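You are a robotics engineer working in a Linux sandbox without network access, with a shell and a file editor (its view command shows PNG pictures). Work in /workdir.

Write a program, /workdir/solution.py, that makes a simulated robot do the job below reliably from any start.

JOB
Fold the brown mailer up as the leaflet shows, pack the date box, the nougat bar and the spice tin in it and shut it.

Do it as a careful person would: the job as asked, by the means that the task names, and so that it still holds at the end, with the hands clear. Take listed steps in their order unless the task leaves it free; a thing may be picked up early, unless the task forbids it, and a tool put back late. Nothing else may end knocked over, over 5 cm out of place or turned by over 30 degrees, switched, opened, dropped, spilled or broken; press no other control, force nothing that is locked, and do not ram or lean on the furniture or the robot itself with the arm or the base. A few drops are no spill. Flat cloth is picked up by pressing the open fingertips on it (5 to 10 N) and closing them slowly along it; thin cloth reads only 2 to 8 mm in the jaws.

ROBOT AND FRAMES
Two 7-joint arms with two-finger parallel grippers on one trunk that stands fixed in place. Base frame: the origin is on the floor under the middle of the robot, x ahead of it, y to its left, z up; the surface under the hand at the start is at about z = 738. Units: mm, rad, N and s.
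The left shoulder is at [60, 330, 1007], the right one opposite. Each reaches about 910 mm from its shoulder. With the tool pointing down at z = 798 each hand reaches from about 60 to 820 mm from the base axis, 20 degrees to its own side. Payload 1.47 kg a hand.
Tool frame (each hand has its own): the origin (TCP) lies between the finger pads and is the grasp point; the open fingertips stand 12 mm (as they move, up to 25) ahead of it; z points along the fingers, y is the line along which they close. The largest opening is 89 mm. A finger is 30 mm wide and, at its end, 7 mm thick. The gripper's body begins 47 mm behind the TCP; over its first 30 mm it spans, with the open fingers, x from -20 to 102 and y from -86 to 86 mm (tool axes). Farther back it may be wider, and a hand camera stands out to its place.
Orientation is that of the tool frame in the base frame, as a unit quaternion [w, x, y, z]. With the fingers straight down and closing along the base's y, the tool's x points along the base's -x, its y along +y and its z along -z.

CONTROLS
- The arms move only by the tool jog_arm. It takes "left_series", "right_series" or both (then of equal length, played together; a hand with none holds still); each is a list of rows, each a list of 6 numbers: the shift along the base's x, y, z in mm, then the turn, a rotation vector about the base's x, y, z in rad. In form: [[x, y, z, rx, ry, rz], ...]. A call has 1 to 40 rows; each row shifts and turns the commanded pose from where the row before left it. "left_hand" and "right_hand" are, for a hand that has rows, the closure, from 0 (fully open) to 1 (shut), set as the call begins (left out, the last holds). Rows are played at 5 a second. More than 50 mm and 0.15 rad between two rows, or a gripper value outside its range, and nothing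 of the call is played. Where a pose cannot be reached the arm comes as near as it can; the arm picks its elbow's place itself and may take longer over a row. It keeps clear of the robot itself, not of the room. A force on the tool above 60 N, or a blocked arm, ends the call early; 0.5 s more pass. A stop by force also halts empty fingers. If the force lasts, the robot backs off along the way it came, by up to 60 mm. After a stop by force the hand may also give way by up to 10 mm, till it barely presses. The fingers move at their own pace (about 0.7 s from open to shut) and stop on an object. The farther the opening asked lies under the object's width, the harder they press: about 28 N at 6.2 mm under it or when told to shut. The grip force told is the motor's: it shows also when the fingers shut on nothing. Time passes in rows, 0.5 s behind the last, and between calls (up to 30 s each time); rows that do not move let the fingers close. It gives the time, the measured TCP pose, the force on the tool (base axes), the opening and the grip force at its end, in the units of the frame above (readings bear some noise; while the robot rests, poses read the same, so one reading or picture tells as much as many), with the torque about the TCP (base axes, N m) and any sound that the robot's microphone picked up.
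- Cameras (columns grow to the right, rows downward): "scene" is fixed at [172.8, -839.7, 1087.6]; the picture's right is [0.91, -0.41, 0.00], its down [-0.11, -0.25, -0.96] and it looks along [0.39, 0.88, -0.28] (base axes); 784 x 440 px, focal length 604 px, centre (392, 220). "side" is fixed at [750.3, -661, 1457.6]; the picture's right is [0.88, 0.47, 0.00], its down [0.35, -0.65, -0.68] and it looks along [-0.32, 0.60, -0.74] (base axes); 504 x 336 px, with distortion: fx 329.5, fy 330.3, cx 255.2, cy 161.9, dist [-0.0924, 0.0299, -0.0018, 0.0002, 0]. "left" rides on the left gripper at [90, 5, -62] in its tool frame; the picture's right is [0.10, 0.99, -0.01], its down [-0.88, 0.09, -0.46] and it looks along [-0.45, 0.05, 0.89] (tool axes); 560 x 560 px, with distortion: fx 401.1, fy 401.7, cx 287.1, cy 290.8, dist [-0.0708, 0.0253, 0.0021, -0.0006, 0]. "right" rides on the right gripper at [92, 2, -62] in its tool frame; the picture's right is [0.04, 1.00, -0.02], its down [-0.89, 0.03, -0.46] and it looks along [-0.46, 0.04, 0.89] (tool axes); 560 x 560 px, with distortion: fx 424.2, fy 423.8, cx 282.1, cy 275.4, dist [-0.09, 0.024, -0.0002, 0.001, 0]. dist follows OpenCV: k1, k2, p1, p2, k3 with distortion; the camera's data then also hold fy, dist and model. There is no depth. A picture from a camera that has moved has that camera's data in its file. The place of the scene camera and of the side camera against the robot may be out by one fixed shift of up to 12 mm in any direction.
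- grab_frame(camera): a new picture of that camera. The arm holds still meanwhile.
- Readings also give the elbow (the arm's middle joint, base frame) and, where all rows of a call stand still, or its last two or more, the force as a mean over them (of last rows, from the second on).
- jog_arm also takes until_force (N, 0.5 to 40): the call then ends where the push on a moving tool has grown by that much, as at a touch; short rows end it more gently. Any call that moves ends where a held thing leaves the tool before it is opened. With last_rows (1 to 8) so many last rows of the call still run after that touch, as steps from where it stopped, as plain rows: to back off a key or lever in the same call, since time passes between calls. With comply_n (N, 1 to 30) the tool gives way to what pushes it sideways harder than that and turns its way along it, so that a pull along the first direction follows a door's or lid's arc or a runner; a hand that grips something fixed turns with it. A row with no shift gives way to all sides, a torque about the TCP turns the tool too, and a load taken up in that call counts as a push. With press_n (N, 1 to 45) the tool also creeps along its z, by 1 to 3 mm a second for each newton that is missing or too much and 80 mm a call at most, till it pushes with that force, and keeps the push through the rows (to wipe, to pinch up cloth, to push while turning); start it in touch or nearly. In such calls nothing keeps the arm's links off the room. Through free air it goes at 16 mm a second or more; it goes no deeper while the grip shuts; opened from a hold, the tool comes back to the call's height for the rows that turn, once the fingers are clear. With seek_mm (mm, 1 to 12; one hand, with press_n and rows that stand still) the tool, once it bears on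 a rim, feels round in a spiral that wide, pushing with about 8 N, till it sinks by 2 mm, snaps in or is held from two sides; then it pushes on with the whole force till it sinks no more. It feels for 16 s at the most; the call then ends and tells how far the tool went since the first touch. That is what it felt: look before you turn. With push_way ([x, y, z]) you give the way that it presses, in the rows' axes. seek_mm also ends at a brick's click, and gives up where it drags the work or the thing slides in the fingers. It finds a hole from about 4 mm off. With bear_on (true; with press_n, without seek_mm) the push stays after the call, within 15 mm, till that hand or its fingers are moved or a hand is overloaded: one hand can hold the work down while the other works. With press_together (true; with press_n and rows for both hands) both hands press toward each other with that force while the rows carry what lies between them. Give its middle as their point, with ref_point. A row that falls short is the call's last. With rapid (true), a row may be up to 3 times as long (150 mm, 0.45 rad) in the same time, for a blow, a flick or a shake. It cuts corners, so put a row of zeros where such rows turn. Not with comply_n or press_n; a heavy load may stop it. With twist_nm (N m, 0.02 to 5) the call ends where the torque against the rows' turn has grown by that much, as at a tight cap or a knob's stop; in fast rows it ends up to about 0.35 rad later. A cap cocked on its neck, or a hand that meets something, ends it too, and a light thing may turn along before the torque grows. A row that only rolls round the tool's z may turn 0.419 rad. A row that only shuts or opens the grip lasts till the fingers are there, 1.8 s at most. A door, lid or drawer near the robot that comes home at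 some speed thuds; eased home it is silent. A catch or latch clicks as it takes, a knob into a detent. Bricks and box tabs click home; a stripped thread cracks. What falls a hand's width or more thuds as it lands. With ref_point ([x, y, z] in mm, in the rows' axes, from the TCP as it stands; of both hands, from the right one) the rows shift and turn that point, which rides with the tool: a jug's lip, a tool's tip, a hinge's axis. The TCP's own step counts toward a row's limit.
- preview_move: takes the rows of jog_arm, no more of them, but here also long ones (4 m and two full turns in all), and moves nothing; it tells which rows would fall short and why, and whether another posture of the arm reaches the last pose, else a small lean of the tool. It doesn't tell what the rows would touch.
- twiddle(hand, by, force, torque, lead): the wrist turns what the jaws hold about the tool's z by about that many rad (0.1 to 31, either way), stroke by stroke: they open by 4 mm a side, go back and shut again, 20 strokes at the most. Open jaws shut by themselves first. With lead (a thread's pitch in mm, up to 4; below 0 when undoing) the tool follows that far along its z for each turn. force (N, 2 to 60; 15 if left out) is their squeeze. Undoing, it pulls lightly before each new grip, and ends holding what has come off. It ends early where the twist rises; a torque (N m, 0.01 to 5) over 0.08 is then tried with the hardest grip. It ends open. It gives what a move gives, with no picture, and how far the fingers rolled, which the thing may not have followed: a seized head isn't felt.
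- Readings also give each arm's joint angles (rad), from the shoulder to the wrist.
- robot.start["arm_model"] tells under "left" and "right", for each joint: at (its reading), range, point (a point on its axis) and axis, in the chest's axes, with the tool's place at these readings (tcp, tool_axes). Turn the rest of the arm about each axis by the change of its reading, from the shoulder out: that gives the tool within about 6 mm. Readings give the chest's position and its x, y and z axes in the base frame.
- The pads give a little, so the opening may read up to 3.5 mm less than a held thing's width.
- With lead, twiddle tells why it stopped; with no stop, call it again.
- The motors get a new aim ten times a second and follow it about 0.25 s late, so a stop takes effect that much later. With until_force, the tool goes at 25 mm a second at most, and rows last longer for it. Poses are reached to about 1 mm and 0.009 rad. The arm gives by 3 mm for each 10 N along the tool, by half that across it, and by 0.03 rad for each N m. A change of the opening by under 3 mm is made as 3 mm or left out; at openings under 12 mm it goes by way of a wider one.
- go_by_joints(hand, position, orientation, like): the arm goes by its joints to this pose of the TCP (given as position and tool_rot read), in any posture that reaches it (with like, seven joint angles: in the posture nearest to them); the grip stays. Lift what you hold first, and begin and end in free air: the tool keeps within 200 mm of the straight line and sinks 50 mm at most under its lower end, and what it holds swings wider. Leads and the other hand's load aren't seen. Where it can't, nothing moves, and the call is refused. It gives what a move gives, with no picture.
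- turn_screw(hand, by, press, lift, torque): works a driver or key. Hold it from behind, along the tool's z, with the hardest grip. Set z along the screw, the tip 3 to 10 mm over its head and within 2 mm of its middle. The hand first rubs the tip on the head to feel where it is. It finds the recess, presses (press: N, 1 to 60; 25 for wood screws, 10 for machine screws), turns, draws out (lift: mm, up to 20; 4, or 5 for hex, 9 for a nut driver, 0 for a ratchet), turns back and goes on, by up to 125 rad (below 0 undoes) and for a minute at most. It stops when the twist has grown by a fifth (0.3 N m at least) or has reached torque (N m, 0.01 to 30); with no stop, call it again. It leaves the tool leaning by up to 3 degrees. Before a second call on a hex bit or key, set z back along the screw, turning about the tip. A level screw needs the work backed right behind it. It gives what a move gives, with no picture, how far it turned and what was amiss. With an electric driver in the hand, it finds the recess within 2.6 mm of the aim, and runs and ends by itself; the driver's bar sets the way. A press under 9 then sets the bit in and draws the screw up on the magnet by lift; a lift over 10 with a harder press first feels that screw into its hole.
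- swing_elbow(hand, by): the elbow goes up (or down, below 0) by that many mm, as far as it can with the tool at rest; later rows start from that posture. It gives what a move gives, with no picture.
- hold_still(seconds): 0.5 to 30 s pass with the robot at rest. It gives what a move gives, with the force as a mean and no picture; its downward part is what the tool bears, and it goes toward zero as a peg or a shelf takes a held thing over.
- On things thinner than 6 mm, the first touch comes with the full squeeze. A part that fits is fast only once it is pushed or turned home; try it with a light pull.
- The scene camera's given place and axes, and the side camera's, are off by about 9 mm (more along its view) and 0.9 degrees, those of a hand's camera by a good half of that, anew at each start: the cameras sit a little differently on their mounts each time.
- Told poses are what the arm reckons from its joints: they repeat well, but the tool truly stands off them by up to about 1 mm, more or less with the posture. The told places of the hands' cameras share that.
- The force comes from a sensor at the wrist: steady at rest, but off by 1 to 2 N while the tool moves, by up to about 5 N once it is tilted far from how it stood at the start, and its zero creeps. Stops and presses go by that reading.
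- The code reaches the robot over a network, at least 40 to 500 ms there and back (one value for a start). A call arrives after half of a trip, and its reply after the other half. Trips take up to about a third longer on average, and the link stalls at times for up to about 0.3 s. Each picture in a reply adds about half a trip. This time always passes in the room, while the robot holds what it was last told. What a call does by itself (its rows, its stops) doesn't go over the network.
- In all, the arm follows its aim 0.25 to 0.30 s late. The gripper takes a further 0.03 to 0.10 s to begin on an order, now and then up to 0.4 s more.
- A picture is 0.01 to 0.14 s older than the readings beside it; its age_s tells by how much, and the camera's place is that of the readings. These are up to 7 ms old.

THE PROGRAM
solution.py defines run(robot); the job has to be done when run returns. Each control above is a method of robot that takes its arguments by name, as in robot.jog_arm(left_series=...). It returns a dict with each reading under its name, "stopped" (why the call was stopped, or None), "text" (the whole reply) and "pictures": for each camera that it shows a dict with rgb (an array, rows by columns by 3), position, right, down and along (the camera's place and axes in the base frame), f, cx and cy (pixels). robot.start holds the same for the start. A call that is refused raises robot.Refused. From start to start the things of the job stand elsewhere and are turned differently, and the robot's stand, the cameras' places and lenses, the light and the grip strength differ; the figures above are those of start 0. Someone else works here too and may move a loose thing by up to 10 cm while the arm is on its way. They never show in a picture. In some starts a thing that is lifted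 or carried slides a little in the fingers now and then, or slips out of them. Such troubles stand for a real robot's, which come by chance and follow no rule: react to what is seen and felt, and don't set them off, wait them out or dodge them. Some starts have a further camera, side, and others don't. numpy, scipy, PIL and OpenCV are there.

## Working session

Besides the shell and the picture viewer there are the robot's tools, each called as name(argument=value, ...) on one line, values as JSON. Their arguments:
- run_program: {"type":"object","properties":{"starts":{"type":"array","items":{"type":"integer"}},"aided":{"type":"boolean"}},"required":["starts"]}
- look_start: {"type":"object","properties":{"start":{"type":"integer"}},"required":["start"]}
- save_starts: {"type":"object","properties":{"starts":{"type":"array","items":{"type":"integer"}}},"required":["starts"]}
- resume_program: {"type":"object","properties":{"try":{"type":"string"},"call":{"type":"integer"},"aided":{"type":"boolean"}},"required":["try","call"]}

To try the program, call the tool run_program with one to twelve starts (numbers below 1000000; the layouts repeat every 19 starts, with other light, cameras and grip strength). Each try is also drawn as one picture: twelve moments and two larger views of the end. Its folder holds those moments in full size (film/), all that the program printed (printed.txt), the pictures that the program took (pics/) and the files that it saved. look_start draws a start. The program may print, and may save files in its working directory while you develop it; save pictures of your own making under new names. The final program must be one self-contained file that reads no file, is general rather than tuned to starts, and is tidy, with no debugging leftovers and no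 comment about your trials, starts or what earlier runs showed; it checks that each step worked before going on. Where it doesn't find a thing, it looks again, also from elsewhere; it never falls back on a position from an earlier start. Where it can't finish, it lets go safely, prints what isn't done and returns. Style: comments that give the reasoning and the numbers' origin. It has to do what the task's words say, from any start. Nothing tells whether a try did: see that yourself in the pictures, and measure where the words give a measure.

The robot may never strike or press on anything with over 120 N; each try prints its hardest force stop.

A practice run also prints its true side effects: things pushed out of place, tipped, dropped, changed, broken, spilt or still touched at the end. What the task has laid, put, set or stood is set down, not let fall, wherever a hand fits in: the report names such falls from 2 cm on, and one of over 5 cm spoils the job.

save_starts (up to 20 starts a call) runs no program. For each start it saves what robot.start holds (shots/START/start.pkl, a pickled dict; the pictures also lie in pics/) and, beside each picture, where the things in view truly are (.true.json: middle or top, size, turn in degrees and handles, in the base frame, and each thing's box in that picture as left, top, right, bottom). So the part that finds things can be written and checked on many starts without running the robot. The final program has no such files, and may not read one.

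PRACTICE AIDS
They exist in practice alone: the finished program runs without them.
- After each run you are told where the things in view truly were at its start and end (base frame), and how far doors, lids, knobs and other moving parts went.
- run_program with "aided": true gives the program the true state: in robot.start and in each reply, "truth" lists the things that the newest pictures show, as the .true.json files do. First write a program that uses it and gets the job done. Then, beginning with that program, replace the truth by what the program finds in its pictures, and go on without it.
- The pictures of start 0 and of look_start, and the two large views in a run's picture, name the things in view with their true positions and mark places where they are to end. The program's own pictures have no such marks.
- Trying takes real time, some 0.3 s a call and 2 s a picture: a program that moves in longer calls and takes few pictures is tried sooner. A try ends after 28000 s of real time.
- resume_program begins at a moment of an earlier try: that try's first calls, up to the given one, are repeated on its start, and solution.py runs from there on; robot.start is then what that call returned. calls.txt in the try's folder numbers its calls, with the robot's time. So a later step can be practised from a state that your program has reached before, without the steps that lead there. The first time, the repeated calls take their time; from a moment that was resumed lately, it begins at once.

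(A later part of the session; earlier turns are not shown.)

```bash
cd /workdir && dev/mk && cp -r src tmp/src_092 && wc -l solution.py && python -c "import ast;ast.parse(open('solution.py').read())" && for s in 124 128 122 132 129 125 133 127 118 120; do echo -n "$s:$((s%19)) "; done
```

```text
1863 solution.py
124:10 128:14 122:8 132:18 129:15 125:11 133:0 127:13 118:4 120:6 
```

```bash
cd /workdir && cat dev/mk dev/sm dev/st; ls runs 2>/dev/null | tail -3; ls | head -30
```

```text
#!/usr/bin/env python3
"""mk [final] | mk [first=N] [last=N] [tries=N] [run=026_start3] [extra=file]"""
import sys,glob,json,os
os.chdir('/workdir'); s=''.join(open(f).read() for f in sorted(glob.glob('src/*.py')))
if sys.argv[1:]!=['final']:
    o=dict(a.split('=') for a in sys.argv[1:]); d={k:int(v) for k,v in o.items() if k in('first','last','tries')}
    if 'spy' in o: d['spy']=o['spy'].split(',')
    if 'run' in o: d.update(json.load(open(sorted(glob.glob('runs/'+o['run']+'*'))[0]+'/states.json'))[o['first']]); print('resume at call',d['call'])
    s+='\n_DEV=%r\n'%d+open('dev/hook.py').read()
    if 'extra' in o: s+=open(o['extra']).read()
open('solution.py','w').write(s); compile(s,'solution.py','exec')
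#!/bin/bash
# short summary of a run's logs: sm 036 [width]
for f in /workdir/runs/$1*/log.txt; do echo "--- $f"; grep "^==\|^##\|^@[0-9]* look\|^@[0-9]* calib\|heard\|OOR\|over 60\|blocked" $f | cut -c1-${2:-190}; done
#!/bin/bash
# st RUNDIR STEP [TRY] [width]: the log lines of one step
awk -v s="$2" -v t="(try ${3:-0})" '/^== /{on=($2==s && index($0,t))} on' $(ls /workdir/runs/$1/log.txt 2>/dev/null || ls /workdir/runs/$1*/log.txt) | cut -c1-${4:-165}
090_start110
090_start29
091_start71
dev
log.txt
pics
runs
shots
solution.py
src
start0
tmp
```

run_program(starts=[124,128,122,132,129,125,133,127,118,120])

```text
start 124: the program ran to its end; ended at 454 s after 250 calls; force stops 0; side effects: none; picture: runs/092_start124/film.png
truly, at the start (base frame, mm): brown mailer middle [449.0, -32.0, 744.0], turned 169.0 degrees; date box middle [589.0, -384.0, 751.0], turned 119.0 degrees; brown mailer inside top [448.0, -36.0, 745.0], turned 169.0 degrees; nougat bar middle [487.0, 230.0, 751.0], turned 127.0 degrees; spice tin middle [440.0, -409.0, 752.0], turned -105.0 degrees; brown mailer front wall middle [466.0, 51.0, 744.0], turned to 0.0 degrees (shut 90.0, open 0.0); brown mailer right front ear middle [356.0, 72.0, 744.0], turned to -0.0 degrees (shut 90.0, open 0.0); brown mailer left front ear middle [576.0, 28.0, 744.0], turned to -0.0 degrees (shut 90.0, open 0.0); brown mailer tuck flap middle [400.0, -277.0, 744.0], turned to -0.0 degrees (shut 90.0, open 0.0); brown mailer right outer wall middle [331.0, -9.0, 744.0], turned to -0.0 degrees (shut 90.0, open 0.0); brown mailer left outer wall middle [567.0, -56.0, 744.0], turned to -0.0 degrees (shut 90.0, open 0.0); brown mailer left lid wing middle [514.0, -219.0, 744.0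], turned to 0.0 degrees (shut 90.0, open 0.0); brown mailer back wall middle [432.0, -116.0, 744.0], turned to -0.0 degrees (shut 90.0, open 0.0); brown mailer right wall top middle [300.0, -2.0, 744.0], turned to -0.0 degrees (shut 90.0, open 0.0); brown mailer left wall top middle [598.0, -63.0, 744.0], turned to 0.0 degrees (shut 90.0, open 0.0); brown mailer lid middle [415.0, -199.0, 744.0], turned to -0.0 degrees (shut 90.0, open 0.0)
truly, at the end (base frame, mm): brown mailer middle [482.0, -1.0, 744.0], turned 90.0 degrees; date box middle [589.0, -384.0, 751.0], turned 119.0 degrees; brown mailer inside top [478.0, -1.0, 745.0], turned 90.0 degrees; nougat bar middle [457.0, 330.0, 751.0], turned 45.0 degrees; spice tin middle [440.0, -409.0, 752.0], turned -105.0 degrees; brown mailer left inner wall middle [482.0, -185.0, 744.0], turned to 0.0 degrees (shut 90.0, open 0.0); brown mailer right inner wall middle [481.0, 184.0, 744.0], turned to 0.0 degrees (shut 90.0, open 0.0); brown mailer left wall top middle [482.0, -153.0, 744.0], turned to 0.0 degrees (shut 90.0, open 0.0); brown mailer right wall top middle [482.0, 152.0, 744.0], turned to 0.0 degrees (shut 90.0, open 0.0); brown mailer right front ear middle [566.0, 112.0, 744.0], turned to -0.0 degrees (shut 90.0, open 0.0); brown mailer left front ear middle [566.0, -113.0, 744.0], turned to 0.0 degrees (shut 90.0, open 0.0); brown mailer left outer wall middle [482.0, -121.0, 744.0], turned to 0.0 degrees (shut 90.0, open 0.0); brown mailer right outer wall middle [482.0, 119.0, 744.0], turned to -0.0 degrees (shut 90.0, open 0.0); brown mailer left back ear middle [398.0, -113.0, 744.0], turned to 0.0 degrees (shut 90.0, open 0.0); brown mailer right back ear middle [397.0, 111.0, 744.0], turned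 to 0.0 degrees (shut 90.0, open 0.0); brown mailer front wall middle [567.0, 0.0, 744.0], turned to 0.0 degrees (shut 90.0, open 0.0)
truly, parts that move: brown mailer front wall turns from 90 (shut) to 0 (open) degrees: 0 at the start, 0 to 0 on the way, 0 at the end; brown mailer right front ear turns from 90 (shut) to 0 (open) degrees: -0 at the start, -0 to 0.1 on the way, -0 at the end; brown mailer left front ear turns from 90 (shut) to 0 (open) degrees: -0 at the start, -0 to -0 on the way, 0 at the end; brown mailer tuck flap turns from 90 (shut) to 0 (open) degrees: -0 at the start, -0 to -0 on the way, 0 at the end; brown mailer right outer wall turns from 90 (shut) to 0 (open) degrees: -0 at the start, -0 to -0 on the way, -0 at the end; brown mailer left outer wall turns from 90 (shut) to 0 (open) degrees: -0 at the start, -0 to -0 on the way, 0 at the end; brown mailer left lid wing turns from 90 (shut) to 0 (open) degrees: 0 at the start, 0 to 0 on the way, 0 at the end; brown mailer back wall turns from 90 (shut) to 0 (open) degrees: -0 at the start, -0 to -0 on the way, -0 at the end
Setback while trying to lift the lid's edge: the tuck flap doesn't overhang the table
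Setback while trying to lift the lid's edge: a pose is out of reach
Setback while trying to lift the lid's edge: the tuck flap doesn't overhang the table
Setback while trying to lift the lid's edge: a pose is out of reach
Not done: lift the lid's edge; lift the front wall's edge; fold up the front and the back wall; fold in the right ears; fold in the left ears; raise the left outer wall; fold the right side wall; fold the left side wall; fold the tuck flap and the left wing; fold the right wing and lean the lid back; pack the date box; pack the nougat bar; pack the spice tin; shut the lid

start 128: the program ran to its end; ended at 1653 s after 746 calls; force stops 0; side effects: none; picture: runs/092_start128/film.png
truly, at the start (base frame, mm): brown mailer middle [456.0, -60.0, 751.0], turned 12.0 degrees; date box middle [467.0, -348.0, 758.0], turned -21.0 degrees; brown mailer inside top [455.0, -56.0, 752.0], turned 12.0 degrees; nougat bar middle [509.0, 308.0, 757.0], turned 8.0 degrees; spice tin middle [317.0, -236.0, 758.0], turned -60.0 degrees; brown mailer left front ear middle [364.0, -166.0, 751.0], turned to -0.0 degrees (shut 90.0, open 0.0); brown mailer front wall middle [474.0, -143.0, 751.0], turned to 0.0 degrees (shut 90.0, open 0.0); brown mailer lid middle [421.0, 106.0, 751.0], turned to -0.0 degrees (shut 90.0, open 0.0); brown mailer left lid wing middle [322.0, 85.0, 751.0], turned to 0.0 degrees (shut 90.0, open 0.0); brown mailer tuck flap middle [404.0, 184.0, 751.0], turned to -0.0 degrees (shut 90.0, open 0.0); brown mailer back wall middle [438.0, 24.0, 751.0], turned to -0.0 degrees (shut 90.0, open 0.0); brown mailer left outer wall middle [339.0, -85.0, 751.0], turned to -0.0 degrees (shut 90.0, open 0.0); brown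 mailer left back ear middle [329.0, -1.0, 751.0], turned to 0.0 degrees (shut 90.0, open 0.0); brown mailer left wall top middle [307.0, -92.0, 751.0], turned to -0.0 degrees (shut 90.0, open 0.0); brown mailer right lid wing middle [519.0, 128.0, 751.0], turned to 0.0 degrees (shut 90.0, open 0.0); brown mailer left inner wall middle [276.0, -99.0, 751.0], turned to -0.0 degrees (shut 90.0, open 0.0)
truly, at the end (base frame, mm): brown mailer middle [499.0, 11.0, 751.0], turned 93.0 degrees; date box middle [471.0, 5.0, 761.0], turned -86.0 degrees; brown mailer inside top [495.0, 11.0, 752.0], turned 93.0 degrees; nougat bar middle [520.0, 14.0, 760.0], turned 93.0 degrees; spice tin middle [488.0, 9.0, 779.0], turned -71.0 degrees; brown mailer left wall top middle [503.0, -76.0, 809.0], turned to 88.1 degrees (shut 90.0, open 0.0); brown mailer right wall top middle [495.0, 99.0, 809.0], turned to 89.2 degrees (shut 90.0, open 0.0); brown mailer right front ear middle [527.0, 100.0, 779.0], turned to 89.5 degrees (shut 90.0, open 0.0); brown mailer left front ear middle [535.0, -75.0, 779.0], turned to 89.5 degrees (shut 90.0, open 0.0); brown mailer left outer wall middle [504.0, -79.0, 780.0], turned to 89.5 degrees (shut 90.0, open 0.0); brown mailer right outer wall middle [495.0, 102.0, 780.0], turned to 89.5 degrees (shut 90.0, open 0.0); brown mailer left inner wall middle [503.0, -72.0, 781.0], turned to 91.2 degrees (shut 90.0, open 0.0); brown mailer left lid wing middle [503.0, -68.0, 785.0], turned to 90.1 degrees (shut 90.0, open 0.0); brown mailer right inner wall middle [495.0, 95.0, 780.0], turned to 90.1 degrees (shut 90.0, open 0.0); brown mailer right lid wing middle [495.0, 90.0, 785.0], turned to 91.8 degrees (shut 90.0, open 0.0); brown mailer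 left back ear middle [472.0, -78.0, 778.0], turned to 89.5 degrees (shut 90.0, open 0.0)
truly, parts that move: brown mailer left front ear turns from 90 (shut) to 0 (open) degrees: -0 at the start, -0.5 to 159.3 on the way, 89.5 at the end; brown mailer front wall turns from 90 (shut) to 0 (open) degrees: 0 at the start, 0 to 124.2 on the way, 89.3 at the end; brown mailer lid turns from 90 (shut) to 0 (open) degrees: -0 at the start, -70.3 to 91.2 on the way, 91.2 at the end; brown mailer left lid wing turns from 90 (shut) to 0 (open) degrees: 0 at the start, 0 to 151.9 on the way, 90.1 at the end; brown mailer tuck flap turns from 90 (shut) to 0 (open) degrees: -0 at the start, -0 to 116 on the way, 88.3 at the end; brown mailer back wall turns from 90 (shut) to 0 (open) degrees: -0 at the start, -0 to 129.1 on the way, 90.3 at the end; brown mailer left outer wall turns from 90 (shut) to 0 (open) degrees: -0 at the start, -0 to 90 on the way, 89.5 at the end; brown mailer left back ear turns from 90 (shut) to 0 (open) degrees: 0 at the start, 0 to 149.4 on the way, 89.5 at the end
Setback while trying to lift the lid's edge: the tuck flap doesn't overhang the table
Setback while trying to fold up the front and the back wall: a pose is out of reach
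The mailer is folded, packed and shut.

start 122: the program ran to its end; ended at 1300 s after 635 calls; force stops 0; side effects: none; picture: runs/092_start122/film.png
truly, at the start (base frame, mm): brown mailer middle [482.0, -111.0, 735.0], turned -39.0 degrees; date box middle [416.0, 316.0, 743.0], turned 2.0 degrees; brown mailer inside top [485.0, -108.0, 737.0], turned -39.0 degrees; nougat bar middle [715.0, -334.0, 742.0], turned -105.0 degrees; spice tin middle [360.0, -269.0, 743.0], turned -64.0 degrees; brown mailer left lid wing middle [512.0, 85.0, 735.0], turned to 0.0 degrees (shut 90.0, open 0.0); brown mailer left back ear middle [448.0, 25.0, 735.0], turned to 0.0 degrees (shut 90.0, open 0.0); brown mailer front wall middle [429.0, -177.0, 735.0], turned to 0.0 degrees (shut 90.0, open 0.0); brown mailer right front ear middle [516.0, -247.0, 735.0], turned to -0.0 degrees (shut 90.0, open 0.0); brown mailer left inner wall middle [339.0, 5.0, 735.0], turned to 0.0 degrees (shut 90.0, open 0.0); brown mailer left wall top middle [364.0, -15.0, 735.0], turned to 0.0 degrees (shut 90.0, open 0.0); brown mailer left outer wall middle [389.0, -35.0, 735.0], turned to -0.0 degrees (shut 90.0, open 0.0); brown mailer right outer wall middle [575.0, -187.0, 735.0], turned to -0.0 degrees (shut 90.0, open 0.0); brown mailer lid middle [589.0, 20.0, 735.0], turned to -0.0 degrees (shut 90.0, open 0.0); brown mailer right wall top middle [601.0, -207.0, 735.0], turned to 0.0 degrees (shut 90.0, open 0.0); brown mailer back wall middle [536.0, -45.0, 735.0], turned to -0.0 degrees (shut 90.0, open 0.0)
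truly, at the end (base frame, mm): brown mailer middle [486.0, 17.0, 735.0], turned 91.0 degrees; date box middle [455.0, 19.0, 746.0], turned 91.0 degrees; brown mailer inside top [482.0, 17.0, 737.0], turned 91.0 degrees; nougat bar middle [504.0, 20.0, 745.0], turned -87.0 degrees; spice tin middle [476.0, 15.0, 764.0], turned -57.0 degrees; brown mailer left wall top middle [488.0, -70.0, 793.0], turned to 91.3 degrees (shut 90.0, open 0.0); brown mailer right wall top middle [484.0, 105.0, 793.0], turned to 88.9 degrees (shut 90.0, open 0.0); brown mailer left front ear middle [520.0, -69.0, 763.0], turned to 89.5 degrees (shut 90.0, open 0.0); brown mailer right front ear middle [516.0, 106.0, 763.0], turned to 89.5 degrees (shut 90.0, open 0.0); brown mailer left outer wall middle [488.0, -74.0, 764.0], turned to 89.5 degrees (shut 90.0, open 0.0); brown mailer right outer wall middle [484.0, 108.0, 764.0], turned to 89.5 degrees (shut 90.0, open 0.0); brown mailer left lid wing middle [488.0, -62.0, 770.0], turned to 90.2 degrees (shut 90.0, open 0.0); brown mailer left inner wall middle [488.0, -67.0, 765.0], turned to 88.0 degrees (shut 90.0, open 0.0); brown mailer right inner wall middle [484.0, 101.0, 765.0], turned to 90.4 degrees (shut 90.0, open 0.0); brown mailer right lid wing middle [484.0, 97.0, 770.0], turned to 90.7 degrees (shut 90.0, open 0.0); brown mailer left back ear middle [457.0, -71.0, 762.0], turned to 89.5 degrees (shut 90.0, open 0.0)
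truly, parts that move: brown mailer left lid wing turns from 90 (shut) to 0 (open) degrees: 0 at the start, -0.2 to 152 on the way, 90.2 at the end; brown mailer left back ear turns from 90 (shut) to 0 (open) degrees: 0 at the start, 0 to 152.9 on the way, 89.5 at the end; brown mailer front wall turns from 90 (shut) to 0 (open) degrees: 0 at the start, 0 to 127.7 on the way, 89.3 at the end; brown mailer right front ear turns from 90 (shut) to 0 (open) degrees: -0 at the start, -0.3 to 151 on the way, 89.5 at the end; brown mailer left inner wall turns from 90 (shut) to 0 (open) degrees: 0 at the start, 0 to 100.8 on the way, 88 at the end; brown mailer left wall top turns from 90 (shut) to 0 (open) degrees: 0 at the start, -0.3 to 99.3 on the way, 91.3 at the end; brown mailer left outer wall turns from 90 (shut) to 0 (open) degrees: -0 at the start, -0 to 90.4 on the way, 89.5 at the end; brown mailer right outer wall turns from 90 (shut) to 0 (open) degrees: -0 at the start, -0.6 to 90.4 on the way, 89.5 at the end
Setback while trying to lift the lid's edge: the tuck flap doesn't overhang the table
The mailer is folded, packed and shut.

start 132: the program ran to its end; ended at 1641 s after 866 calls; force stops 0; side effects: none; picture: runs/092_start132/film.png
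truly, at the start (base frame, mm): brown mailer middle [476.0, -28.0, 750.0], turned -84.0 degrees; date box middle [698.0, 354.0, 758.0], turned -34.0 degrees; brown mailer inside top [480.0, -28.0, 752.0], turned -84.0 degrees; nougat bar middle [491.0, -304.0, 757.0], turned -77.0 degrees; spice tin middle [816.0, -224.0, 757.0], turned -133.0 degrees; brown mailer right inner wall middle [497.0, -211.0, 750.0], turned to 0.0 degrees (shut 90.0, open 0.0); brown mailer right wall top middle [493.0, -179.0, 750.0], turned to 0.0 degrees (shut 90.0, open 0.0); brown mailer right outer wall middle [490.0, -147.0, 750.0], turned to -0.0 degrees (shut 90.0, open 0.0); brown mailer right back ear middle [573.0, -130.0, 750.0], turned to 0.0 degrees (shut 90.0, open 0.0); brown mailer right front ear middle [405.0, -149.0, 750.0], turned to -0.0 degrees (shut 90.0, open 0.0); brown mailer left inner wall middle [456.0, 155.0, 750.0], turned to 0.0 degrees (shut 90.0, open 0.0); brown mailer left wall top middle [460.0, 123.0, 750.0], turned to 0.0 degrees (shut 90.0, open 0.0); brown mailer left outer wall middle [463.0, 91.0, 750.0], turned to -0.0 degrees (shut 90.0, open 0.0); brown mailer right lid wing middle [657.0, -109.0, 750.0], turned to 0.0 degrees (shut 90.0, open 0.0); brown mailer left front ear middle [380.0, 74.0, 750.0], turned to -0.0 degrees (shut 90.0, open 0.0); brown mailer left back ear middle [548.0, 93.0, 750.0], turned to 0.0 degrees (shut 90.0, open 0.0)
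truly, at the end (base frame, mm): brown mailer middle [509.0, 33.0, 750.0], turned 89.0 degrees; date box middle [478.0, 32.0, 761.0], turned -91.0 degrees; brown mailer inside top [505.0, 33.0, 752.0], turned 89.0 degrees; nougat bar middle [528.0, 31.0, 760.0], turned -91.0 degrees; spice tin middle [499.0, 34.0, 778.0], turned -88.0 degrees; brown mailer right wall top middle [511.0, 121.0, 808.0], turned to 91.5 degrees (shut 90.0, open 0.0); brown mailer left wall top middle [508.0, -54.0, 808.0], turned to 90.4 degrees (shut 90.0, open 0.0); brown mailer right front ear middle [543.0, 121.0, 778.0], turned to 89.5 degrees (shut 90.0, open 0.0); brown mailer left front ear middle [540.0, -55.0, 778.0], turned to 89.5 degrees (shut 90.0, open 0.0); brown mailer right outer wall middle [511.0, 124.0, 779.0], turned to 89.5 degrees (shut 90.0, open 0.0); brown mailer left outer wall middle [508.0, -58.0, 779.0], turned to 89.5 degrees (shut 90.0, open 0.0); brown mailer right lid wing middle [510.0, 113.0, 785.0], turned to 90.4 degrees (shut 90.0, open 0.0); brown mailer right inner wall middle [511.0, 117.0, 779.0], turned to 87.8 degrees (shut 90.0, open 0.0); brown mailer left lid wing middle [508.0, -46.0, 785.0], turned to 89.8 degrees (shut 90.0, open 0.0); brown mailer left inner wall middle [508.0, -50.0, 780.0], turned to 88.9 degrees (shut 90.0, open 0.0); brown mailer right back ear middle [480.0, 121.0, 777.0], turned to 89.5 degrees (shut 90.0, open 0.0)
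truly, parts that move: brown mailer right inner wall turns from 90 (shut) to 0 (open) degrees: 0 at the start, 0 to 100.2 on the way, 87.8 at the end; brown mailer right wall top turns from 90 (shut) to 0 (open) degrees: 0 at the start, -0.3 to 98.2 on the way, 91.5 at the end; brown mailer right outer wall turns from 90 (shut) to 0 (open) degrees: -0 at the start, -0.5 to 90.4 on the way, 89.5 at the end; brown mailer right back ear turns from 90 (shut) to 0 (open) degrees: 0 at the start, 0 to 151.1 on the way, 89.5 at the end; brown mailer right front ear turns from 90 (shut) to 0 (open) degrees: -0 at the start, -0.5 to 153.2 on the way, 89.5 at the end; brown mailer left inner wall turns from 90 (shut) to 0 (open) degrees: 0 at the start, -0.1 to 107.3 on the way, 88.9 at the end; brown mailer left wall top turns from 90 (shut) to 0 (open) degrees: 0 at the start, -0.3 to 98.3 on the way, 90.4 at the end; brown mailer left outer wall turns from 90 (shut) to 0 (open) degrees: -0 at the start, -0.1 to 90 on the way, 89.5 at the end
Setback while trying to fold up the front and the back wall: row 1 steps farther than a row can; nothing moved
Setback while trying to fold up the front and the back wall: a pose is out of reach
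The mailer is folded, packed and shut.

start 129: the program ran to its end; ended at 941 s after 486 calls; force stops 0; side effects: parcel right front ear is still touched; parcel right side is still touched; picture: runs/092_start129/film.png
truly, at the start (base frame, mm): brown mailer middle [510.0, -46.0, 748.0], turned -64.0 degrees; date box middle [406.0, 309.0, 756.0], turned -52.0 degrees; brown mailer inside top [513.0, -45.0, 750.0], turned -64.0 degrees; nougat bar middle [736.0, -181.0, 755.0], turned -129.0 degrees; spice tin middle [538.0, -383.0, 756.0], turned -127.0 degrees; brown mailer right front ear middle [483.0, -184.0, 748.0], turned to -0.0 degrees (shut 90.0, open 0.0); brown mailer right inner wall middle [590.0, -212.0, 748.0], turned to 0.0 degrees (shut 90.0, open 0.0); brown mailer right wall top middle [576.0, -184.0, 748.0], turned to 0.0 degrees (shut 90.0, open 0.0); brown mailer right outer wall middle [562.0, -154.0, 748.0], turned to -0.0 degrees (shut 90.0, open 0.0); brown mailer left inner wall middle [430.0, 119.0, 748.0], turned to 0.0 degrees (shut 90.0, open 0.0); brown mailer left wall top middle [443.0, 91.0, 748.0], turned to 0.0 degrees (shut 90.0, open 0.0); brown mailer left outer wall middle [458.0, 62.0, 748.0], turned to -0.0 degrees (shut 90.0, open 0.0); brown mailer front wall middle [433.0, -83.0, 748.0], turned to 0.0 degrees (shut 90.0, open 0.0); brown mailer left back ear middle [537.0, 91.0, 748.0], turned to 0.0 degrees (shut 90.0, open 0.0); brown mailer right back ear middle [634.0, -111.0, 748.0], turned to 0.0 degrees (shut 90.0, open 0.0); brown mailer left front ear middle [385.0, 18.0, 748.0], turned to -0.0 degrees (shut 90.0, open 0.0)
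truly, at the end (base frame, mm): brown mailer middle [554.0, 227.0, 824.0], turned 95.0 degrees; date box middle [405.0, 320.0, 756.0], turned -135.0 degrees; brown mailer inside top [550.0, 225.0, 824.0], turned 95.0 degrees; nougat bar middle [710.0, -250.0, 755.0], turned -135.0 degrees; spice tin middle [538.0, -383.0, 756.0], turned -127.0 degrees; brown mailer right front ear middle [581.0, 257.0, 915.0], turned to 85.3 degrees (shut 90.0, open 0.0); brown mailer right back ear middle [515.0, 259.0, 908.0], turned to 88.4 degrees (shut 90.0, open 0.0); brown mailer right outer wall middle [548.0, 301.0, 918.0], turned to -2.3 degrees (shut 90.0, open 0.0); brown mailer right wall top middle [546.0, 322.0, 942.0], turned to 1.0 degrees (shut 90.0, open 0.0); brown mailer right lid wing middle [480.0, 200.0, 967.0], turned to 0.0 degrees (shut 90.0, open 0.0); brown mailer right inner wall middle [545.0, 341.0, 967.0], turned to 1.1 degrees (shut 90.0, open 0.0); brown mailer front wall middle [610.0, 202.0, 846.0], turned to 85.0 degrees (shut 90.0, open 0.0); brown mailer back wall middle [495.0, 205.0, 837.0], turned to 88.9 degrees (shut 90.0, open 0.0); brown mailer lid middle [486.0, 139.0, 888.0], turned to -1.2 degrees (shut 90.0, open 0.0); brown mailer left inner wall middle [556.0, 152.0, 776.0], turned to 88.4 degrees (shut 90.0, open 0.0); brown mailer left wall top middle [554.0, 127.0, 790.0], turned to 90.9 degrees (shut 90.0, open 0.0)
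truly, parts that move: brown mailer right front ear turns from 90 (shut) to 0 (open) degrees: -0 at the start, -0.3 to 153.6 on the way, 85.3 at the end; brown mailer right inner wall turns from 90 (shut) to 0 (open) degrees: 0 at the start, 0 to 6.5 on the way, 1.1 at the end; brown mailer right wall top turns from 90 (shut) to 0 (open) degrees: 0 at the start, -0.3 to 7.5 on the way, 1 at the end; brown mailer right outer wall turns from 90 (shut) to 0 (open) degrees: -0 at the start, -2.3 to 86.2 on the way, -2.3 at the end; brown mailer left inner wall turns from 90 (shut) to 0 (open) degrees: 0 at the start, 0 to 110.4 on the way, 88.4 at the end; brown mailer left wall top turns from 90 (shut) to 0 (open) degrees: 0 at the start, -0.3 to 99.3 on the way, 90.9 at the end; brown mailer left outer wall turns from 90 (shut) to 0 (open) degrees: -0 at the start, -0 to 90.3 on the way, 89.5 at the end; brown mailer front wall turns from 90 (shut) to 0 (open) degrees: 0 at the start, 0 to 122.1 on the way, 85 at the end
Setback while trying to fold up the front and the back wall: row 1 steps farther than a row can; nothing moved
Setback while trying to fold up the front and the back wall: a pose is out of reach
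Setback while trying to fold the left side wall: the mailer doesn't show as it should
Setback while trying to fold the left side wall: the mailer doesn't show as it should
Setback while trying to fold the left side wall: the mailer doesn't show as it should
Setback while trying to fold the left side wall: the mailer doesn't show as it should
Not done: fold the left side wall; fold the tuck flap and the left wing; fold the right wing and lean the lid back; pack the date box; pack the nougat bar; pack the spice tin; shut the lid

start 125: the program ran to its end; ended at 1542 s after 739 calls; force stops 0; side effects: none; picture: runs/092_start125/film.png
truly, at the start (base frame, mm): brown mailer middle [479.0, 86.0, 740.0], turned -98.0 degrees; date box middle [677.0, 269.0, 747.0], turned -31.0 degrees; brown mailer inside top [483.0, 85.0, 741.0], turned -98.0 degrees; nougat bar middle [535.0, -165.0, 747.0], turned -145.0 degrees; spice tin middle [422.0, -286.0, 747.0], turned -60.0 degrees; brown mailer left front ear middle [411.0, 208.0, 740.0], turned to -0.0 degrees (shut 90.0, open 0.0); brown mailer right inner wall middle [455.0, -97.0, 740.0], turned to 0.0 degrees (shut 90.0, open 0.0); brown mailer left outer wall middle [495.0, 205.0, 740.0], turned to -0.0 degrees (shut 90.0, open 0.0); brown mailer left wall top middle [500.0, 237.0, 740.0], turned to 0.0 degrees (shut 90.0, open 0.0); brown mailer left inner wall middle [504.0, 268.0, 740.0], turned to 0.0 degrees (shut 90.0, open 0.0); brown mailer front wall middle [395.0, 97.0, 740.0], turned to 0.0 degrees (shut 90.0, open 0.0); brown mailer right wall top middle [459.0, -65.0, 740.0], turned to 0.0 degrees (shut 90.0, open 0.0); brown mailer right outer wall middle [463.0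, -33.0, 740.0], turned to -0.0 degrees (shut 90.0, open 0.0); brown mailer left back ear middle [578.0, 186.0, 740.0], turned to 0.0 degrees (shut 90.0, open 0.0); brown mailer right front ear middle [381.0, -14.0, 740.0], turned to -0.0 degrees (shut 90.0, open 0.0); brown mailer right back ear middle [548.0, -37.0, 740.0], turned to 0.0 degrees (shut 90.0, open 0.0)
truly, at the end (base frame, mm): brown mailer middle [513.0, 8.0, 740.0], turned 89.0 degrees; date box middle [486.0, 8.0, 750.0], turned -90.0 degrees; brown mailer inside top [509.0, 8.0, 741.0], turned 89.0 degrees; nougat bar middle [534.0, 11.0, 750.0], turned -91.0 degrees; spice tin middle [503.0, 8.0, 768.0], turned -104.0 degrees; brown mailer left wall top middle [511.0, -80.0, 798.0], turned to 88.8 degrees (shut 90.0, open 0.0); brown mailer right wall top middle [514.0, 96.0, 798.0], turned to 90.0 degrees (shut 90.0, open 0.0); brown mailer left front ear middle [543.0, -80.0, 768.0], turned to 89.5 degrees (shut 90.0, open 0.0); brown mailer left outer wall middle [511.0, -83.0, 769.0], turned to 89.5 degrees (shut 90.0, open 0.0); brown mailer right outer wall middle [514.0, 99.0, 769.0], turned to 89.5 degrees (shut 90.0, open 0.0); brown mailer right front ear middle [546.0, 95.0, 768.0], turned to 89.5 degrees (shut 90.0, open 0.0); brown mailer left inner wall middle [512.0, -76.0, 769.0], turned to 90.5 degrees (shut 90.0, open 0.0); brown mailer right lid wing middle [514.0, 88.0, 774.0], turned to 89.8 degrees (shut 90.0, open 0.0); brown mailer left lid wing middle [511.0, -71.0, 774.0], turned to 90.8 degrees (shut 90.0, open 0.0); brown mailer right inner wall middle [514.0, 92.0, 769.0], turned to 89.3 degrees (shut 90.0, open 0.0); brown mailer right back ear middle [483.0,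 96.0, 767.0], turned to 89.5 degrees (shut 90.0, open 0.0)
truly, parts that move: brown mailer left front ear turns from 90 (shut) to 0 (open) degrees: -0 at the start, -0.5 to 153.6 on the way, 89.5 at the end; brown mailer right inner wall turns from 90 (shut) to 0 (open) degrees: 0 at the start, 0 to 109.8 on the way, 89.3 at the end; brown mailer left outer wall turns from 90 (shut) to 0 (open) degrees: -0 at the start, -0 to 90.3 on the way, 89.5 at the end; brown mailer left wall top turns from 90 (shut) to 0 (open) degrees: 0 at the start, -0.3 to 99 on the way, 88.8 at the end; brown mailer left inner wall turns from 90 (shut) to 0 (open) degrees: 0 at the start, 0 to 109.6 on the way, 90.5 at the end; brown mailer front wall turns from 90 (shut) to 0 (open) degrees: 0 at the start, 0 to 121.1 on the way, 89.3 at the end; brown mailer right wall top turns from 90 (shut) to 0 (open) degrees: 0 at the start, -0.3 to 99.2 on the way, 90 at the end; brown mailer right outer wall turns from 90 (shut) to 0 (open) degrees: -0 at the start, -0.8 to 90.5 on the way, 89.5 at the end
Setback while trying to fold up the front and the back wall: a pose is out of reach
The mailer is folded, packed and shut.

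start 133: the program ran to its end; ended at 1434 s after 713 calls; force stops 0; side effects: none; picture: runs/092_start133/film.png
truly, at the start (base frame, mm): brown mailer middle [526.0, -83.0, 740.0], turned 13.0 degrees; date box middle [646.0, 200.0, 747.0], turned -87.0 degrees; brown mailer inside top [525.0, -79.0, 741.0], turned 13.0 degrees; nougat bar middle [544.0, -395.0, 747.0], turned -104.0 degrees; spice tin middle [423.0, -280.0, 748.0], turned 29.0 degrees; brown mailer lid middle [488.0, 82.0, 740.0], turned to -0.0 degrees (shut 90.0, open 0.0); brown mailer tuck flap middle [470.0, 160.0, 740.0], turned to -0.0 degrees (shut 90.0, open 0.0); brown mailer left lid wing middle [390.0, 60.0, 740.0], turned to 0.0 degrees (shut 90.0, open 0.0); brown mailer back wall middle [507.0, 0.0, 740.0], turned to -0.0 degrees (shut 90.0, open 0.0); brown mailer right lid wing middle [586.0, 105.0, 740.0], turned to 0.0 degrees (shut 90.0, open 0.0); brown mailer left back ear middle [398.0, -26.0, 740.0], turned to 0.0 degrees (shut 90.0, open 0.0); brown mailer left front ear middle [436.0, -190.0, 740.0], turned to -0.0 degrees (shut 90.0, open 0.0); brown mailer right back ear middle [617.0, 24.0, 740.0], turned to 0.0 degrees (shut 90.0, open 0.0); brown mailer left outer wall middle [409.0, -110.0, 740.0], turned to -0.0 degrees (shut 90.0, open 0.0); brown mailer front wall middle [545.0, -166.0, 740.0], turned to 0.0 degrees (shut 90.0, open 0.0); brown mailer left wall top middle [378.0, -117.0, 740.0], turned to -0.0 degrees (shut 90.0, open 0.0)
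truly, at the end (base frame, mm): brown mailer middle [503.0, 15.0, 740.0], turned 90.0 degrees; date box middle [473.0, 12.0, 750.0], turned -89.0 degrees; brown mailer inside top [499.0, 15.0, 741.0], turned 90.0 degrees; nougat bar middle [522.0, 18.0, 750.0], turned -89.0 degrees; spice tin middle [490.0, 15.0, 769.0], turned 31.0 degrees; brown mailer left wall top middle [503.0, -73.0, 798.0], turned to 90.2 degrees (shut 90.0, open 0.0); brown mailer right wall top middle [502.0, 103.0, 798.0], turned to 88.0 degrees (shut 90.0, open 0.0); brown mailer right front ear middle [534.0, 103.0, 768.0], turned to 89.5 degrees (shut 90.0, open 0.0); brown mailer left front ear middle [535.0, -72.0, 768.0], turned to 89.5 degrees (shut 90.0, open 0.0); brown mailer left outer wall middle [503.0, -76.0, 769.0], turned to 89.5 degrees (shut 90.0, open 0.0); brown mailer right outer wall middle [502.0, 106.0, 769.0], turned to 89.5 degrees (shut 90.0, open 0.0); brown mailer left lid wing middle [503.0, -64.0, 774.0], turned to 89.9 degrees (shut 90.0, open 0.0); brown mailer left inner wall middle [503.0, -69.0, 769.0], turned to 89.1 degrees (shut 90.0, open 0.0); brown mailer right inner wall middle [502.0, 99.0, 770.0], turned to 91.3 degrees (shut 90.0, open 0.0); brown mailer right lid wing middle [502.0, 95.0, 774.0], turned to 90.0 degrees (shut 90.0, open 0.0); brown mailer left back ear middle [472.0, -73.0, 767.0], turned to 89.5 degrees (shut 90.0, open 0.0)
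truly, parts that move: brown mailer lid turns from 90 (shut) to 0 (open) degrees: -0 at the start, -69.5 to 91.4 on the way, 91.4 at the end; brown mailer tuck flap turns from 90 (shut) to 0 (open) degrees: -0 at the start, -0 to 113.2 on the way, 88.1 at the end; brown mailer left lid wing turns from 90 (shut) to 0 (open) degrees: 0 at the start, -0.2 to 151.7 on the way, 89.9 at the end; brown mailer back wall turns from 90 (shut) to 0 (open) degrees: -0 at the start, -0 to 132.5 on the way, 91.3 at the end; brown mailer right lid wing turns from 90 (shut) to 0 (open) degrees: 0 at the start, 0 to 151.9 on the way, 90 at the end; brown mailer left back ear turns from 90 (shut) to 0 (open) degrees: 0 at the start, 0 to 151.2 on the way, 89.5 at the end; brown mailer left front ear turns from 90 (shut) to 0 (open) degrees: -0 at the start, -0.8 to 157.3 on the way, 89.5 at the end; brown mailer right back ear turns from 90 (shut) to 0 (open) degrees: 0 at the start, 0 to 150.6 on the way, 89.5 at the end
The mailer is folded, packed and shut.

start 127: the program ran to its end; ended at 1531 s after 759 calls; force stops 0; side effects: none; picture: runs/092_start127/film.png
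truly, at the start (base frame, mm): brown mailer middle [600.0, 165.0, 745.0], turned 168.0 degrees; date box middle [757.0, -125.0, 752.0], turned 172.0 degrees; brown mailer inside top [599.0, 161.0, 746.0], turned 168.0 degrees; nougat bar middle [550.0, 460.0, 752.0], turned 17.0 degrees; spice tin middle [601.0, -245.0, 752.0], turned -80.0 degrees; brown mailer tuck flap middle [549.0, -80.0, 745.0], turned to -0.0 degrees (shut 90.0, open 0.0); brown mailer right lid wing middle [466.0, 18.0, 745.0], turned to 0.0 degrees (shut 90.0, open 0.0); brown mailer lid middle [565.0, -1.0, 745.0], turned to -0.0 degrees (shut 90.0, open 0.0); brown mailer right inner wall middle [420.0, 202.0, 745.0], turned to 0.0 degrees (shut 90.0, open 0.0); brown mailer right wall top middle [451.0, 196.0, 745.0], turned to 0.0 degrees (shut 90.0, open 0.0); brown mailer right outer wall middle [482.0, 189.0, 745.0], turned to -0.0 degrees (shut 90.0, open 0.0); brown mailer right back ear middle [473.0, 105.0, 745.0], turned to 0.0 degrees (shut 90.0, open 0.0); brown mailer right front ear middle [507.0, 270.0, 745.0], turned to -0.0 degrees (shut 90.0, open 0.0); brown mailer left lid wing middle [664.0, -23.0, 745.0], turned to 0.0 degrees (shut 90.0, open 0.0); brown mailer back wall middle [582.0, 81.0, 745.0], turned to -0.0 degrees (shut 90.0, open 0.0); brown mailer front wall middle [617.0, 248.0, 745.0], turned to 0.0 degrees (shut 90.0, open 0.0)
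truly, at the end (base frame, mm): brown mailer middle [502.0, 24.0, 745.0], turned 97.0 degrees; date box middle [471.0, 20.0, 755.0], turned -83.0 degrees; brown mailer inside top [498.0, 24.0, 746.0], turned 97.0 degrees; nougat bar middle [520.0, 31.0, 755.0], turned 98.0 degrees; spice tin middle [492.0, 20.0, 773.0], turned -102.0 degrees; brown mailer left wall top middle [513.0, -63.0, 803.0], turned to 89.5 degrees (shut 90.0, open 0.0); brown mailer right wall top middle [492.0, 111.0, 803.0], turned to 87.9 degrees (shut 90.0, open 0.0); brown mailer left outer wall middle [513.0, -66.0, 774.0], turned to 89.5 degrees (shut 90.0, open 0.0); brown mailer left front ear middle [544.0, -59.0, 773.0], turned to 89.5 degrees (shut 90.0, open 0.0); brown mailer left inner wall middle [512.0, -59.0, 774.0], turned to 89.8 degrees (shut 90.0, open 0.0); brown mailer left lid wing middle [511.0, -54.0, 779.0], turned to 91.4 degrees (shut 90.0, open 0.0); brown mailer right outer wall middle [492.0, 115.0, 774.0], turned to 89.5 degrees (shut 90.0, open 0.0); brown mailer left back ear middle [482.0, -67.0, 772.0], turned to 89.5 degrees (shut 90.0, open 0.0); brown mailer right lid wing middle [492.0, 103.0, 779.0], turned to 88.9 degrees (shut 90.0, open 0.0); brown mailer lid middle [502.0, 24.0, 801.0], turned to 91.3 degrees (shut 90.0, open 0.0); brown mailer front wall middle [559.0, 31.0, 774.0], turned to 89.3 degrees (shut 90.0, open 0.0)
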